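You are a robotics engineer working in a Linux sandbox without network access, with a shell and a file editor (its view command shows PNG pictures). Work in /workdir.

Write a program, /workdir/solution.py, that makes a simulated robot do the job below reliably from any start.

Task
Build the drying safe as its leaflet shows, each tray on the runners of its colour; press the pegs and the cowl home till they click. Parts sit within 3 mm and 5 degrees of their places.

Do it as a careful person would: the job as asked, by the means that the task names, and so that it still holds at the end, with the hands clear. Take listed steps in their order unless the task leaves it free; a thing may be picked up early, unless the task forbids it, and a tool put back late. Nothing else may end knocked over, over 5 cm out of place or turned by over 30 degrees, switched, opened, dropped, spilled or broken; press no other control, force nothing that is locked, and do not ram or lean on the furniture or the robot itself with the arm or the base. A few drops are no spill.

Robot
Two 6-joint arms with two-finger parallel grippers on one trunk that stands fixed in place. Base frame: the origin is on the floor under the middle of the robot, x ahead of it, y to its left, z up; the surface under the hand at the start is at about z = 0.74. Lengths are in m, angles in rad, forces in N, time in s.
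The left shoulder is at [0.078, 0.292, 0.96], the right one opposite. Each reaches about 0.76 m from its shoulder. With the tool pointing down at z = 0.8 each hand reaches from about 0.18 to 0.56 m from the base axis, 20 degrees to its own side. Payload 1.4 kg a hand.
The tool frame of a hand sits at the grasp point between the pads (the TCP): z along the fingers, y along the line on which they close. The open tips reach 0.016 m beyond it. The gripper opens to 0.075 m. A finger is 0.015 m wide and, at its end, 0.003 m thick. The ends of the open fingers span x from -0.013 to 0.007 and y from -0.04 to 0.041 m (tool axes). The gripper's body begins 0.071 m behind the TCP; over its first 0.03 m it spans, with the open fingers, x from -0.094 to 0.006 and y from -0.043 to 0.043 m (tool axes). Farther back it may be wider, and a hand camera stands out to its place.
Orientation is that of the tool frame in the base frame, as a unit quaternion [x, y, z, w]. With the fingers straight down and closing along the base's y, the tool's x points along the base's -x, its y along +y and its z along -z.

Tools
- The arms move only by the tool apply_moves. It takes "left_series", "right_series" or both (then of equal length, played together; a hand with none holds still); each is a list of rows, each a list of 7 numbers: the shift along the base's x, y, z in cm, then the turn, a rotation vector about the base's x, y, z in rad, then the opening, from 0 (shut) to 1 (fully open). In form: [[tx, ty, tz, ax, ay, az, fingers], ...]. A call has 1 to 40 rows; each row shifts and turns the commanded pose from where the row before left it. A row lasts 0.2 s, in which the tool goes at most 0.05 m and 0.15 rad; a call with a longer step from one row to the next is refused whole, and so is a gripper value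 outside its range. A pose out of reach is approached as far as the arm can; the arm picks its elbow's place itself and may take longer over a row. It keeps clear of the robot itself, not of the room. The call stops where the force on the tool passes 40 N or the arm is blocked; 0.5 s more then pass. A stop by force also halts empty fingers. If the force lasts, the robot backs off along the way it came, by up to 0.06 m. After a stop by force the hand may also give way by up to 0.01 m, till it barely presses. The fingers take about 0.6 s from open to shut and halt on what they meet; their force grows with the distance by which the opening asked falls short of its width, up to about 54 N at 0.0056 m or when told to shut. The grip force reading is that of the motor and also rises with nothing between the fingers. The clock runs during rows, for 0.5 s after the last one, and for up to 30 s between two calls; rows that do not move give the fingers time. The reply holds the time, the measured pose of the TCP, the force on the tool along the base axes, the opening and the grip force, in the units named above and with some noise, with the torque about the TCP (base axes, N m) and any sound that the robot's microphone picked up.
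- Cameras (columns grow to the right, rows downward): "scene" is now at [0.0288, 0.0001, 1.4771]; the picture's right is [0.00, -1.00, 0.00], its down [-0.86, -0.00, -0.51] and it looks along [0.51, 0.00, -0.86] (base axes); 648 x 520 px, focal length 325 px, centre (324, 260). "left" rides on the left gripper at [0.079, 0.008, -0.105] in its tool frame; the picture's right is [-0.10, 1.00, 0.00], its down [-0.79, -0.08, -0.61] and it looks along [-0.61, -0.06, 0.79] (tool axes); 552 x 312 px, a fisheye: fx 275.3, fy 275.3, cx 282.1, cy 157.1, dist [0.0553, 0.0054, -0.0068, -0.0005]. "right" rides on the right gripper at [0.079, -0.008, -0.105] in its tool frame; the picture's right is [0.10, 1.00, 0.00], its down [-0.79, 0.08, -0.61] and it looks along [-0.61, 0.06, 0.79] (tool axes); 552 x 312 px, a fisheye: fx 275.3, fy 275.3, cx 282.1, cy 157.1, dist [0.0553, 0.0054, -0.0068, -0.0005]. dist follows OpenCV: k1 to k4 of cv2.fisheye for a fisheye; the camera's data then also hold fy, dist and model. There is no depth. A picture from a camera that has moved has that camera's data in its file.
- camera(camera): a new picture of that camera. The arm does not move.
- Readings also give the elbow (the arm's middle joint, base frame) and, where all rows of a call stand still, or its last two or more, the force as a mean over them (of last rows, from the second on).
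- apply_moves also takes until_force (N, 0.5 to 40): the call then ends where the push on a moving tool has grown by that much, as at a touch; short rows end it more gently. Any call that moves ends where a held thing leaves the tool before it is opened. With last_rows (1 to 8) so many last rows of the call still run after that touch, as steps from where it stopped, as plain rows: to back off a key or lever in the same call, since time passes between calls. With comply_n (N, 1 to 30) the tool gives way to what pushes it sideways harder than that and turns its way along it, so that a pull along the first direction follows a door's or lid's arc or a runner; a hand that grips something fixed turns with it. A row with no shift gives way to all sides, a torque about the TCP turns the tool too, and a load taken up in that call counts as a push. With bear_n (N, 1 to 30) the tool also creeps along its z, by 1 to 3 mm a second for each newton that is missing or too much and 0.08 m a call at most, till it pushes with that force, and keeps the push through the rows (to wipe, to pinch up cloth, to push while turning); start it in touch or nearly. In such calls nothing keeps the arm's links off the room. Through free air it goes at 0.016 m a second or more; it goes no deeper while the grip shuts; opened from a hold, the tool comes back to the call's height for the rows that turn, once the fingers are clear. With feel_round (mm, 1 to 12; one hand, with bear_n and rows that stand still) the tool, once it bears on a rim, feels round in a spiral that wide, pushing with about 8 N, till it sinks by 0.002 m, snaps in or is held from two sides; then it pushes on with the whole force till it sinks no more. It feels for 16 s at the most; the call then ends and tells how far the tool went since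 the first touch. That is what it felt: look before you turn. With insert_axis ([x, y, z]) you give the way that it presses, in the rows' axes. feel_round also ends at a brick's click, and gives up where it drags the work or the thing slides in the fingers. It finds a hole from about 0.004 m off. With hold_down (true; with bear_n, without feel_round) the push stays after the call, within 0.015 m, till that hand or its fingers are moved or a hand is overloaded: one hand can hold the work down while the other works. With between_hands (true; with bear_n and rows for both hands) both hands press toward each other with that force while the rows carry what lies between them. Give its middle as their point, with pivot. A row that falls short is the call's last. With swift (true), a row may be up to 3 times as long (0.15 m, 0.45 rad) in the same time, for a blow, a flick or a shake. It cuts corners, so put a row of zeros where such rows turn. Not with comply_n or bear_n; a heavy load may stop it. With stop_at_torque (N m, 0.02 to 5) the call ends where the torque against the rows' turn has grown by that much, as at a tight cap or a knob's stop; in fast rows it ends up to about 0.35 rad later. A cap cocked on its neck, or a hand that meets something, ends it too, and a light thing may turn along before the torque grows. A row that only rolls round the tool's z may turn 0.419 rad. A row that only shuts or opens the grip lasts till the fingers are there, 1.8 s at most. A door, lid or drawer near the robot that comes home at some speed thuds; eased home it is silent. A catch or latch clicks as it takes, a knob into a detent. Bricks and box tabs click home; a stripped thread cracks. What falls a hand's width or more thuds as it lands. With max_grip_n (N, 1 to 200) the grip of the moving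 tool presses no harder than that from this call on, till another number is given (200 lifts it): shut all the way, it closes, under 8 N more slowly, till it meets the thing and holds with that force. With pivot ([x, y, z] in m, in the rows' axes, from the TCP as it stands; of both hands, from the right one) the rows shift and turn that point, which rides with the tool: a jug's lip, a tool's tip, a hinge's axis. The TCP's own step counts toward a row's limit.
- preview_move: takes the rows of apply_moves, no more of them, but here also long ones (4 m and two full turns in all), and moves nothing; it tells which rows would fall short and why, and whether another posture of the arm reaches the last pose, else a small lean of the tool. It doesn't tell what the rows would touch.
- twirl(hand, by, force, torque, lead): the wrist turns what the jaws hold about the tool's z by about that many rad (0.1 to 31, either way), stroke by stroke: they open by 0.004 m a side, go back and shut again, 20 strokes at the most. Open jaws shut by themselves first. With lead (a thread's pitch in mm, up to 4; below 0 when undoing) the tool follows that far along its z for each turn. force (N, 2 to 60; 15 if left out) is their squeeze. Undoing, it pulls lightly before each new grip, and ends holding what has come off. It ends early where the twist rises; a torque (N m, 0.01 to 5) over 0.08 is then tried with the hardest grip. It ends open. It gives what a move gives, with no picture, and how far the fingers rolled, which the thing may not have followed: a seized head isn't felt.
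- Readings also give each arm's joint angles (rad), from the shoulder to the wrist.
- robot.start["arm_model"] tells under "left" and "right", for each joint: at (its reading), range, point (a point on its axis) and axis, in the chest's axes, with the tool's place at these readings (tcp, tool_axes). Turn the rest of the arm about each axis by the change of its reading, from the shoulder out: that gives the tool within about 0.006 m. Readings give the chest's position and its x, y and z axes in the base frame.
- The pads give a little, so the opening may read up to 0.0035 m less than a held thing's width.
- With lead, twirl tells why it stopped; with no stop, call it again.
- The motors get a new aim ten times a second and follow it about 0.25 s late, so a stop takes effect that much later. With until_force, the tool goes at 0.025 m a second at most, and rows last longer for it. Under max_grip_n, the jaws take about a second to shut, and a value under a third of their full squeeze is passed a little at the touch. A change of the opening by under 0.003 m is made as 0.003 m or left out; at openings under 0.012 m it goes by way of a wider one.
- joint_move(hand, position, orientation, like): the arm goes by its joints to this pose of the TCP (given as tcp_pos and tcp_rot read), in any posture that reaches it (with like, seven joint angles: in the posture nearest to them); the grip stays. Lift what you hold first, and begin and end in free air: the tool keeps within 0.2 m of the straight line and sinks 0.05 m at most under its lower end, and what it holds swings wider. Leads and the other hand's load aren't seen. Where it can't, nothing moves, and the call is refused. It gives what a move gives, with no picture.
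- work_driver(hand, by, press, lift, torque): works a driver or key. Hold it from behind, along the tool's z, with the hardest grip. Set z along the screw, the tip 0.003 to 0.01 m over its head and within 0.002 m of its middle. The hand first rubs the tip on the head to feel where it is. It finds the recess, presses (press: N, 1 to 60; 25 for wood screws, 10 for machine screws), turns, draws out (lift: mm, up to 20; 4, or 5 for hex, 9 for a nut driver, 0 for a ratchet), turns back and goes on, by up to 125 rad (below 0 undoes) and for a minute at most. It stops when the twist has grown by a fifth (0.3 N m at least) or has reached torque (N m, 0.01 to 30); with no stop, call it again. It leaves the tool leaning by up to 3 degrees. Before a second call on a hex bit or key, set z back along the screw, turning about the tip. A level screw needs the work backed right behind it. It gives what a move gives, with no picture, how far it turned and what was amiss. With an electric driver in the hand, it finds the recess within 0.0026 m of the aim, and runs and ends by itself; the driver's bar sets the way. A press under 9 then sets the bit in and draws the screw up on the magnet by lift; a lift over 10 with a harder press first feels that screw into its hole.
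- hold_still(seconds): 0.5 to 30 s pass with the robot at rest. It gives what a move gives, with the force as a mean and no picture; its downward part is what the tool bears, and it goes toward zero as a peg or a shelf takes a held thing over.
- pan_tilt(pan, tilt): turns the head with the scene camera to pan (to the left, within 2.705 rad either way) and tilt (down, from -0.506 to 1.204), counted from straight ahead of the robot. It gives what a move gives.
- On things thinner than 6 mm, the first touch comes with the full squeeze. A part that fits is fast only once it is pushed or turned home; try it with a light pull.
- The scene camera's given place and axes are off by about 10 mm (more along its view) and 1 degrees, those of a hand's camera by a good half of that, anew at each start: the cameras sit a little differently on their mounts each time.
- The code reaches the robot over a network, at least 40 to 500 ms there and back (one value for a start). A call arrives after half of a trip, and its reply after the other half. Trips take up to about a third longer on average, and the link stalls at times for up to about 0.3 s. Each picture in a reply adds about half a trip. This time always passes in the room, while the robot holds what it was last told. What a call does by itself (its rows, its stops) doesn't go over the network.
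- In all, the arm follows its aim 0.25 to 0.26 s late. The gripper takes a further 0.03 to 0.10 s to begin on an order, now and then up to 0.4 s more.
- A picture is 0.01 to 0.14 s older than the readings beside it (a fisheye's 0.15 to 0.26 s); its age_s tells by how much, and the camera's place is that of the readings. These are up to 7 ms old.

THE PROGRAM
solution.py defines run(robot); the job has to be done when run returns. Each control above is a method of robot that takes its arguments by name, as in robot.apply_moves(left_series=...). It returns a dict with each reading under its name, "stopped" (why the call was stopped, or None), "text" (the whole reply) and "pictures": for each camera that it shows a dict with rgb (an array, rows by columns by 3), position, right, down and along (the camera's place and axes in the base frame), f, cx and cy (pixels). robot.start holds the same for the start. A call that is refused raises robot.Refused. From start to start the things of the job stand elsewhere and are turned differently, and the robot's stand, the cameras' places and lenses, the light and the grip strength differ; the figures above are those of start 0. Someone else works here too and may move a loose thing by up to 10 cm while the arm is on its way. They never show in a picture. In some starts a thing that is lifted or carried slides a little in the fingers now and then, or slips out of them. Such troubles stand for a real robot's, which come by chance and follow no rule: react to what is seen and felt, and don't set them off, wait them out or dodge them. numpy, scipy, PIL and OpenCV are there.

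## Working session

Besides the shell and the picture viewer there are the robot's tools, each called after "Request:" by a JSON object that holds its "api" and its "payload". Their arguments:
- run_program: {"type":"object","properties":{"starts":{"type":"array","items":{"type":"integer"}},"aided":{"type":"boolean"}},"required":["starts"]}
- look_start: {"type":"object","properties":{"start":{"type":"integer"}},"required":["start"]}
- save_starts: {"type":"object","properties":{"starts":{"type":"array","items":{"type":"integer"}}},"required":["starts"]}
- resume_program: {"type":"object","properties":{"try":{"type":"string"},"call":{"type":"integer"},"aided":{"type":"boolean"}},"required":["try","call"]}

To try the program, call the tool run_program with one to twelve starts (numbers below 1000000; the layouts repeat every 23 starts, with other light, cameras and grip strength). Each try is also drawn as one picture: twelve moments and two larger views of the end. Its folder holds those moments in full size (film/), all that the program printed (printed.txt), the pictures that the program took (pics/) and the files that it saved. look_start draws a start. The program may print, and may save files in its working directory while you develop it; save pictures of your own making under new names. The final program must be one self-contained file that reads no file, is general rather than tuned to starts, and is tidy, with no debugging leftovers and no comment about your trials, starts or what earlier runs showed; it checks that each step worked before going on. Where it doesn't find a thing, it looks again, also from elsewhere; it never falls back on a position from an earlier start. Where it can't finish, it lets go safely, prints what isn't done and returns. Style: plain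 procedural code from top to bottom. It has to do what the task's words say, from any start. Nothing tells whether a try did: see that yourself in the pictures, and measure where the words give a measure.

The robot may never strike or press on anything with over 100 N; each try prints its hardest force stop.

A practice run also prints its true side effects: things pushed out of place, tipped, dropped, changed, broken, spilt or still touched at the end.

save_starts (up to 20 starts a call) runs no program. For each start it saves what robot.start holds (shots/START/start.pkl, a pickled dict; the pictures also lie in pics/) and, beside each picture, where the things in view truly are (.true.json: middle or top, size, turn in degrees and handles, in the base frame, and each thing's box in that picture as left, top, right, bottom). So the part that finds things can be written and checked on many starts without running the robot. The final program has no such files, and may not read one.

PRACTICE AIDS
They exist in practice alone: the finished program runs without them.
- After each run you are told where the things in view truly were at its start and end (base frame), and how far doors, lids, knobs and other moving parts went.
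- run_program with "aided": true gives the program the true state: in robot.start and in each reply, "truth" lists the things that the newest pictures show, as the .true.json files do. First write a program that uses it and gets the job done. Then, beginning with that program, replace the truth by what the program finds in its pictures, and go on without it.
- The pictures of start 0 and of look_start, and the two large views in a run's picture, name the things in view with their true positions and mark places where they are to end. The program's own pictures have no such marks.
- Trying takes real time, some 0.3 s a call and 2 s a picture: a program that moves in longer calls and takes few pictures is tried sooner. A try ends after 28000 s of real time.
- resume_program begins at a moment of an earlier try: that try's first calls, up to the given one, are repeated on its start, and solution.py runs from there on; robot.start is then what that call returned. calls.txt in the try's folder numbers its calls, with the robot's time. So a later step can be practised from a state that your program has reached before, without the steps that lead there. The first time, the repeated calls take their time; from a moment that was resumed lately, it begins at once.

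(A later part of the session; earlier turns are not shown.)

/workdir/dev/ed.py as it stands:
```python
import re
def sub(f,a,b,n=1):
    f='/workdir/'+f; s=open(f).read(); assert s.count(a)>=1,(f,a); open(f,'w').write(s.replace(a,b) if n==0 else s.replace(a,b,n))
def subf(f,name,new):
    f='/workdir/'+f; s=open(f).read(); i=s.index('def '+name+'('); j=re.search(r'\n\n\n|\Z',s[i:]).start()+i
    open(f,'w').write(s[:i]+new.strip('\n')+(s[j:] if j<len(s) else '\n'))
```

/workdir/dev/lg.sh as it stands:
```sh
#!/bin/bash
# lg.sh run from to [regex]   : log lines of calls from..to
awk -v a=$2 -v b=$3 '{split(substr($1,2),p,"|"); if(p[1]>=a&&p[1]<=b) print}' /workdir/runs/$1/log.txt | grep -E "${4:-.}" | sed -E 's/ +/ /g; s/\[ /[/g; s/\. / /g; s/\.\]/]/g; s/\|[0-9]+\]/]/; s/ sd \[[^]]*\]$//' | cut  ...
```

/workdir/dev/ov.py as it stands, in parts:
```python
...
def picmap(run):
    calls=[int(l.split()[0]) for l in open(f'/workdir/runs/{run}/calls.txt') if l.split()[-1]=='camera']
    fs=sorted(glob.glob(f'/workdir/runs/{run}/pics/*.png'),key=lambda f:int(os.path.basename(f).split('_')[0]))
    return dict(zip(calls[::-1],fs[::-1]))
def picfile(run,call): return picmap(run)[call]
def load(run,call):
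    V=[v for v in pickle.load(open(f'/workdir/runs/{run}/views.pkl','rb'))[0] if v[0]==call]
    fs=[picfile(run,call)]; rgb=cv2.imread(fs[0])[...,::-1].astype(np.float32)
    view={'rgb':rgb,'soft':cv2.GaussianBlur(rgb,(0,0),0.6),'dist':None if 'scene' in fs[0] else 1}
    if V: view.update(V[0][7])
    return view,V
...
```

View /workdir/out/a.png

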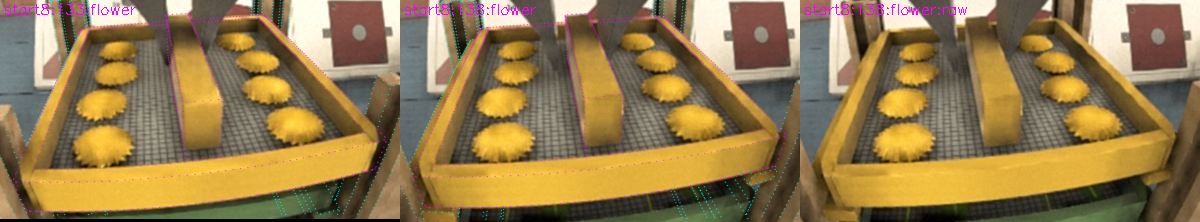

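```bash
cd /workdir/dev; dev=1; ../dev/lg.sh 022_start8 262 292 "=obs|=adv|TEXT|STOP" | tail -12; python ov.py 2 560 022_start8:291:frame:raw 022_start8:316:frame:raw 022_start8:316:frame 022_start8:317:frame:raw
```

```text
[262] =observe True 2 screen [66.7 0.5 13.4 0 -0.2 90.2]
[279] =observe True 4 screen [-65.6 -0.3 126.2 0.4 0.2 89.6]
[280] =observe True 4 screen [-65.2 -0.7 126.1 0.4 0.2 89.5]
[284] =observe True 4 screen [-66.2 -0.4 117.6 0.1 0 90 ]
[285] =advance 1.6 [0.3 -0.4 1.6 -0.1 0 0 ]
[287] =observe True 4 screen [-65.8 0 109.3 -0 -0 90 ]
[288] =advance 0.8 [0.1 -0.2 0.8 -0 -0.1 -0 ]
[289] =advance 1.1 [0.1 -0.2 1.1 -0.1 -0 0.1]
[292] =observe True 4 screen [-65.5 -0.9 14.4 -0.5 -0.4 89.9]Traceback (most recent call last):
  File "/workdir/dev/ov.py", line 20, in <module>
    a=a.split(':'); view,V=load(a[0],int(a[1])); name=a[2] if len(a)>2 else None
                           ~~~~^^^^^^^^^^^^^^^^
  File "/workdir/dev/ov.py", line 13, in load
    fs=[picfile(run,call)]; rgb=cv2.imread(fs[0])[...,::-1].astype(np.float32)
        ~~~~~~~^^^^^^^^^^
  File "/workdir/dev/ov.py", line 10, in picfile
    def picfile(run,call): return picmap(run)[call]
                                  ~~~~~~~~~~~^^^^^^
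KeyError: 291
```

View /workdir/out/a.png

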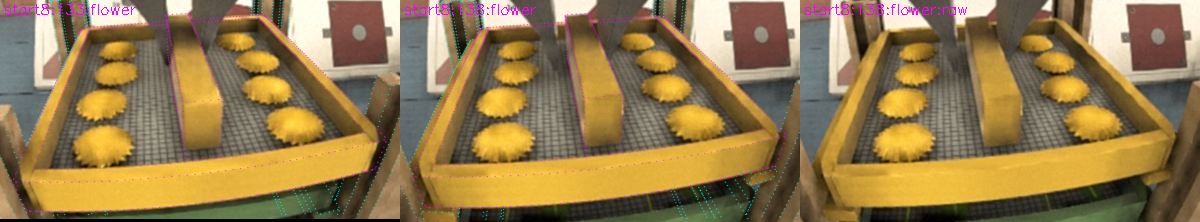

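```bash
cd /workdir/dev; python ov.py 2 520 022_start8:292:frame:raw 022_start8:316:frame:raw 022_start8:316:frame 022_start8:183:frame:raw
```

```text
Traceback (most recent call last):
  File "/workdir/dev/ov.py", line 20, in <module>
    a=a.split(':'); view,V=load(a[0],int(a[1])); name=a[2] if len(a)>2 else None
                           ~~~~^^^^^^^^^^^^^^^^
  File "/workdir/dev/ov.py", line 13, in load
    fs=[picfile(run,call)]; rgb=cv2.imread(fs[0])[...,::-1].astype(np.float32)
        ~~~~~~~^^^^^^^^^^
  File "/workdir/dev/ov.py", line 10, in picfile
    def picfile(run,call): return picmap(run)[call]
                                  ~~~~~~~~~~~^^^^^^
KeyError: 183
```

View /workdir/out/a.png

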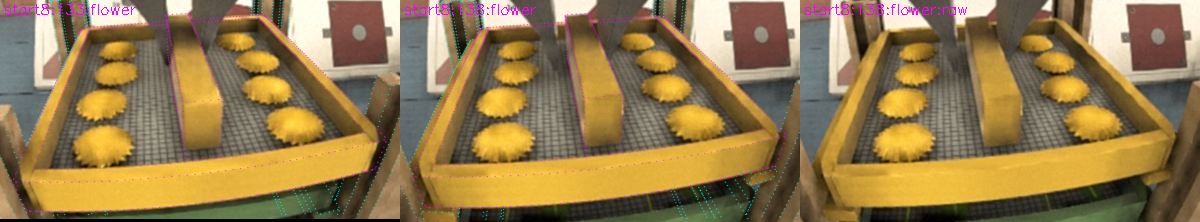

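```bash
cd /workdir/dev; python - <<'EOF'
from ed import *
sub('dev/ov.py',"def load(run,call):\n","def load(run,call):\n    call=min(picmap(run),key=lambda c:abs(c-call-0.1))\n")
EOF
rm ../out/a.png; python ov.py 2 520 022_start8:184:frame:raw 022_start8:292:frame:raw 022_start8:316:frame:raw 022_start8:316:frame; ls ../out/a.png
```

```text
../out/a.png
```

View /workdir/out/a.png

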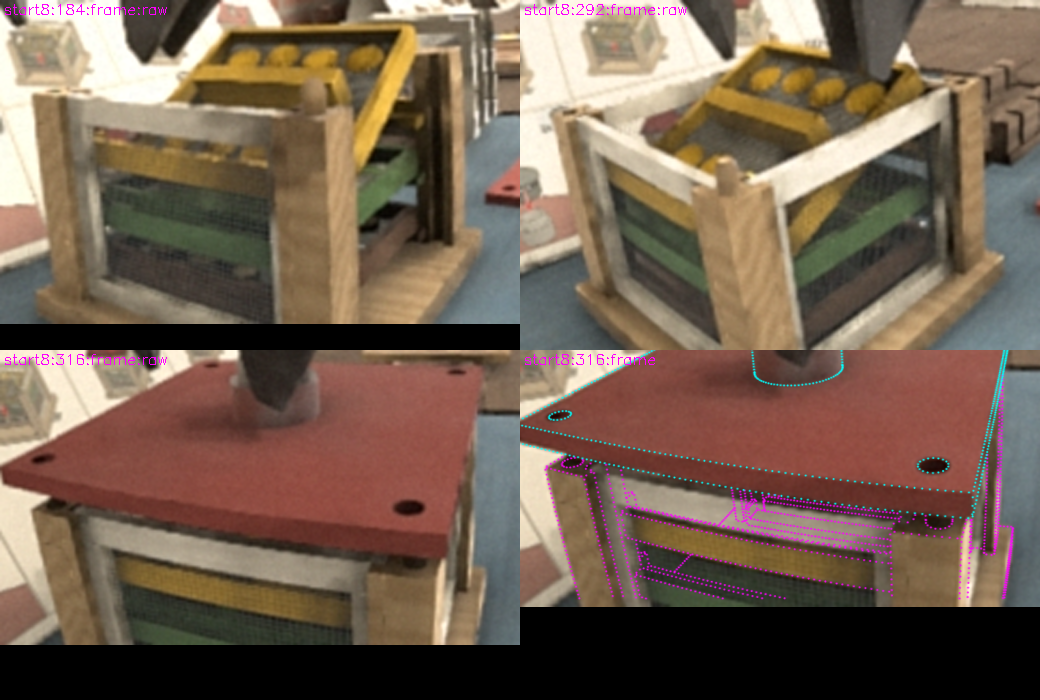

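```bash
cd /workdir/dev; ./lg.sh 022_start8 136 162 "move|TEXT|bring|=take" | cut -c1-110; rm ../out/a.png; python ov.py 3 400 022_start8:138 022_start8:140 022_start8:157:frame:raw; ls ../out/a.png
```

```text
[136] move l [536 -63 859] by [2.8 -0 -6.4] err [0.8 -1.9 2.6 -0.6 -0.5 -0.1] F [2.8 -3 2.7] op11.2
[139] move r [477 -324 884] by [165.8 43.9 -114.1] err [1.6 -0.1 0.4 0 0.2 0.2] F [-1.6 -0.3 1.2] op75.0
[142] move r [548 -276 890] by [66.8 47.5 5.1] err [0.1 -0.5 -0.2 -0.1 -0.1 -0.3] F [-0.7 0.2 -0.8] op21.7
[144] move r [549 -277 867] by [1.1 -0.1 -22.9] err [0 -1.2 0.1 0.2 -0 -0.4] F [0.9 0.8 0.9] op21.7
[146] move r [549 -278 845] by [-0.4 -0.2 -22.2] err [-0.1 -0.2 -0.1 0.1 -0.2 0.1] F [-0.1 0.3 0.5] op21.7
[148] move r [549 -279 845] by [0.2 -0.6 0.3] err [-0 -0.2 -0.6 -0.1 0.2 -0.1] F [-0.6 0.2 0.6] op21.7
[150] move r [549 -279 885] by [0 0.1 40 ] err [-1.5 0.5 -2.2 0 0.2 0 ] F [0.8 0.7 -0.3] op5.1
[151] =take True
[151] bring_over
[152] move l [324 373 1005] by [-213.1 437 145.5] err [-0 0.1 2.5 -0.1 -0.1 -0.2] F [0.7 0.1 1.1] op19.2
[153] move r [521 15 965] by [-26.4 293.6 82.3] err [-1.3 -0.6 -0.7 -0.5 0.6 0.3] F [0.7 0.6 0.5] op5.1
[155] move l [440 83 923] by [116.4 -290.4 -84.5] err [0.6 0.8 0.5 -0.2 -0.1 0.4] F [0.5 0 1.2] op75.0
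[157] =bring_over True
[158] move r [522 15 952] by [2 0 -11.8] err [0.6 0.8 -1.3 0.1 -0.1 0.1] F [2.1 0.4 0.9] op5.1
[159] move r [522 15 952] by [-0.7 -0.7 1.3] err [0.2 0.2 -0.9 -0 0.1 0.1] F [-0.4 -1 -0.6] op5.1
[162] move r [523 14 952] by [0.4 -1.4 0.9] err [0.3 0.8 -0 -0 0.1 0.1] F [1.9 1.2 -0.3] op5.1
../out/a.png
```

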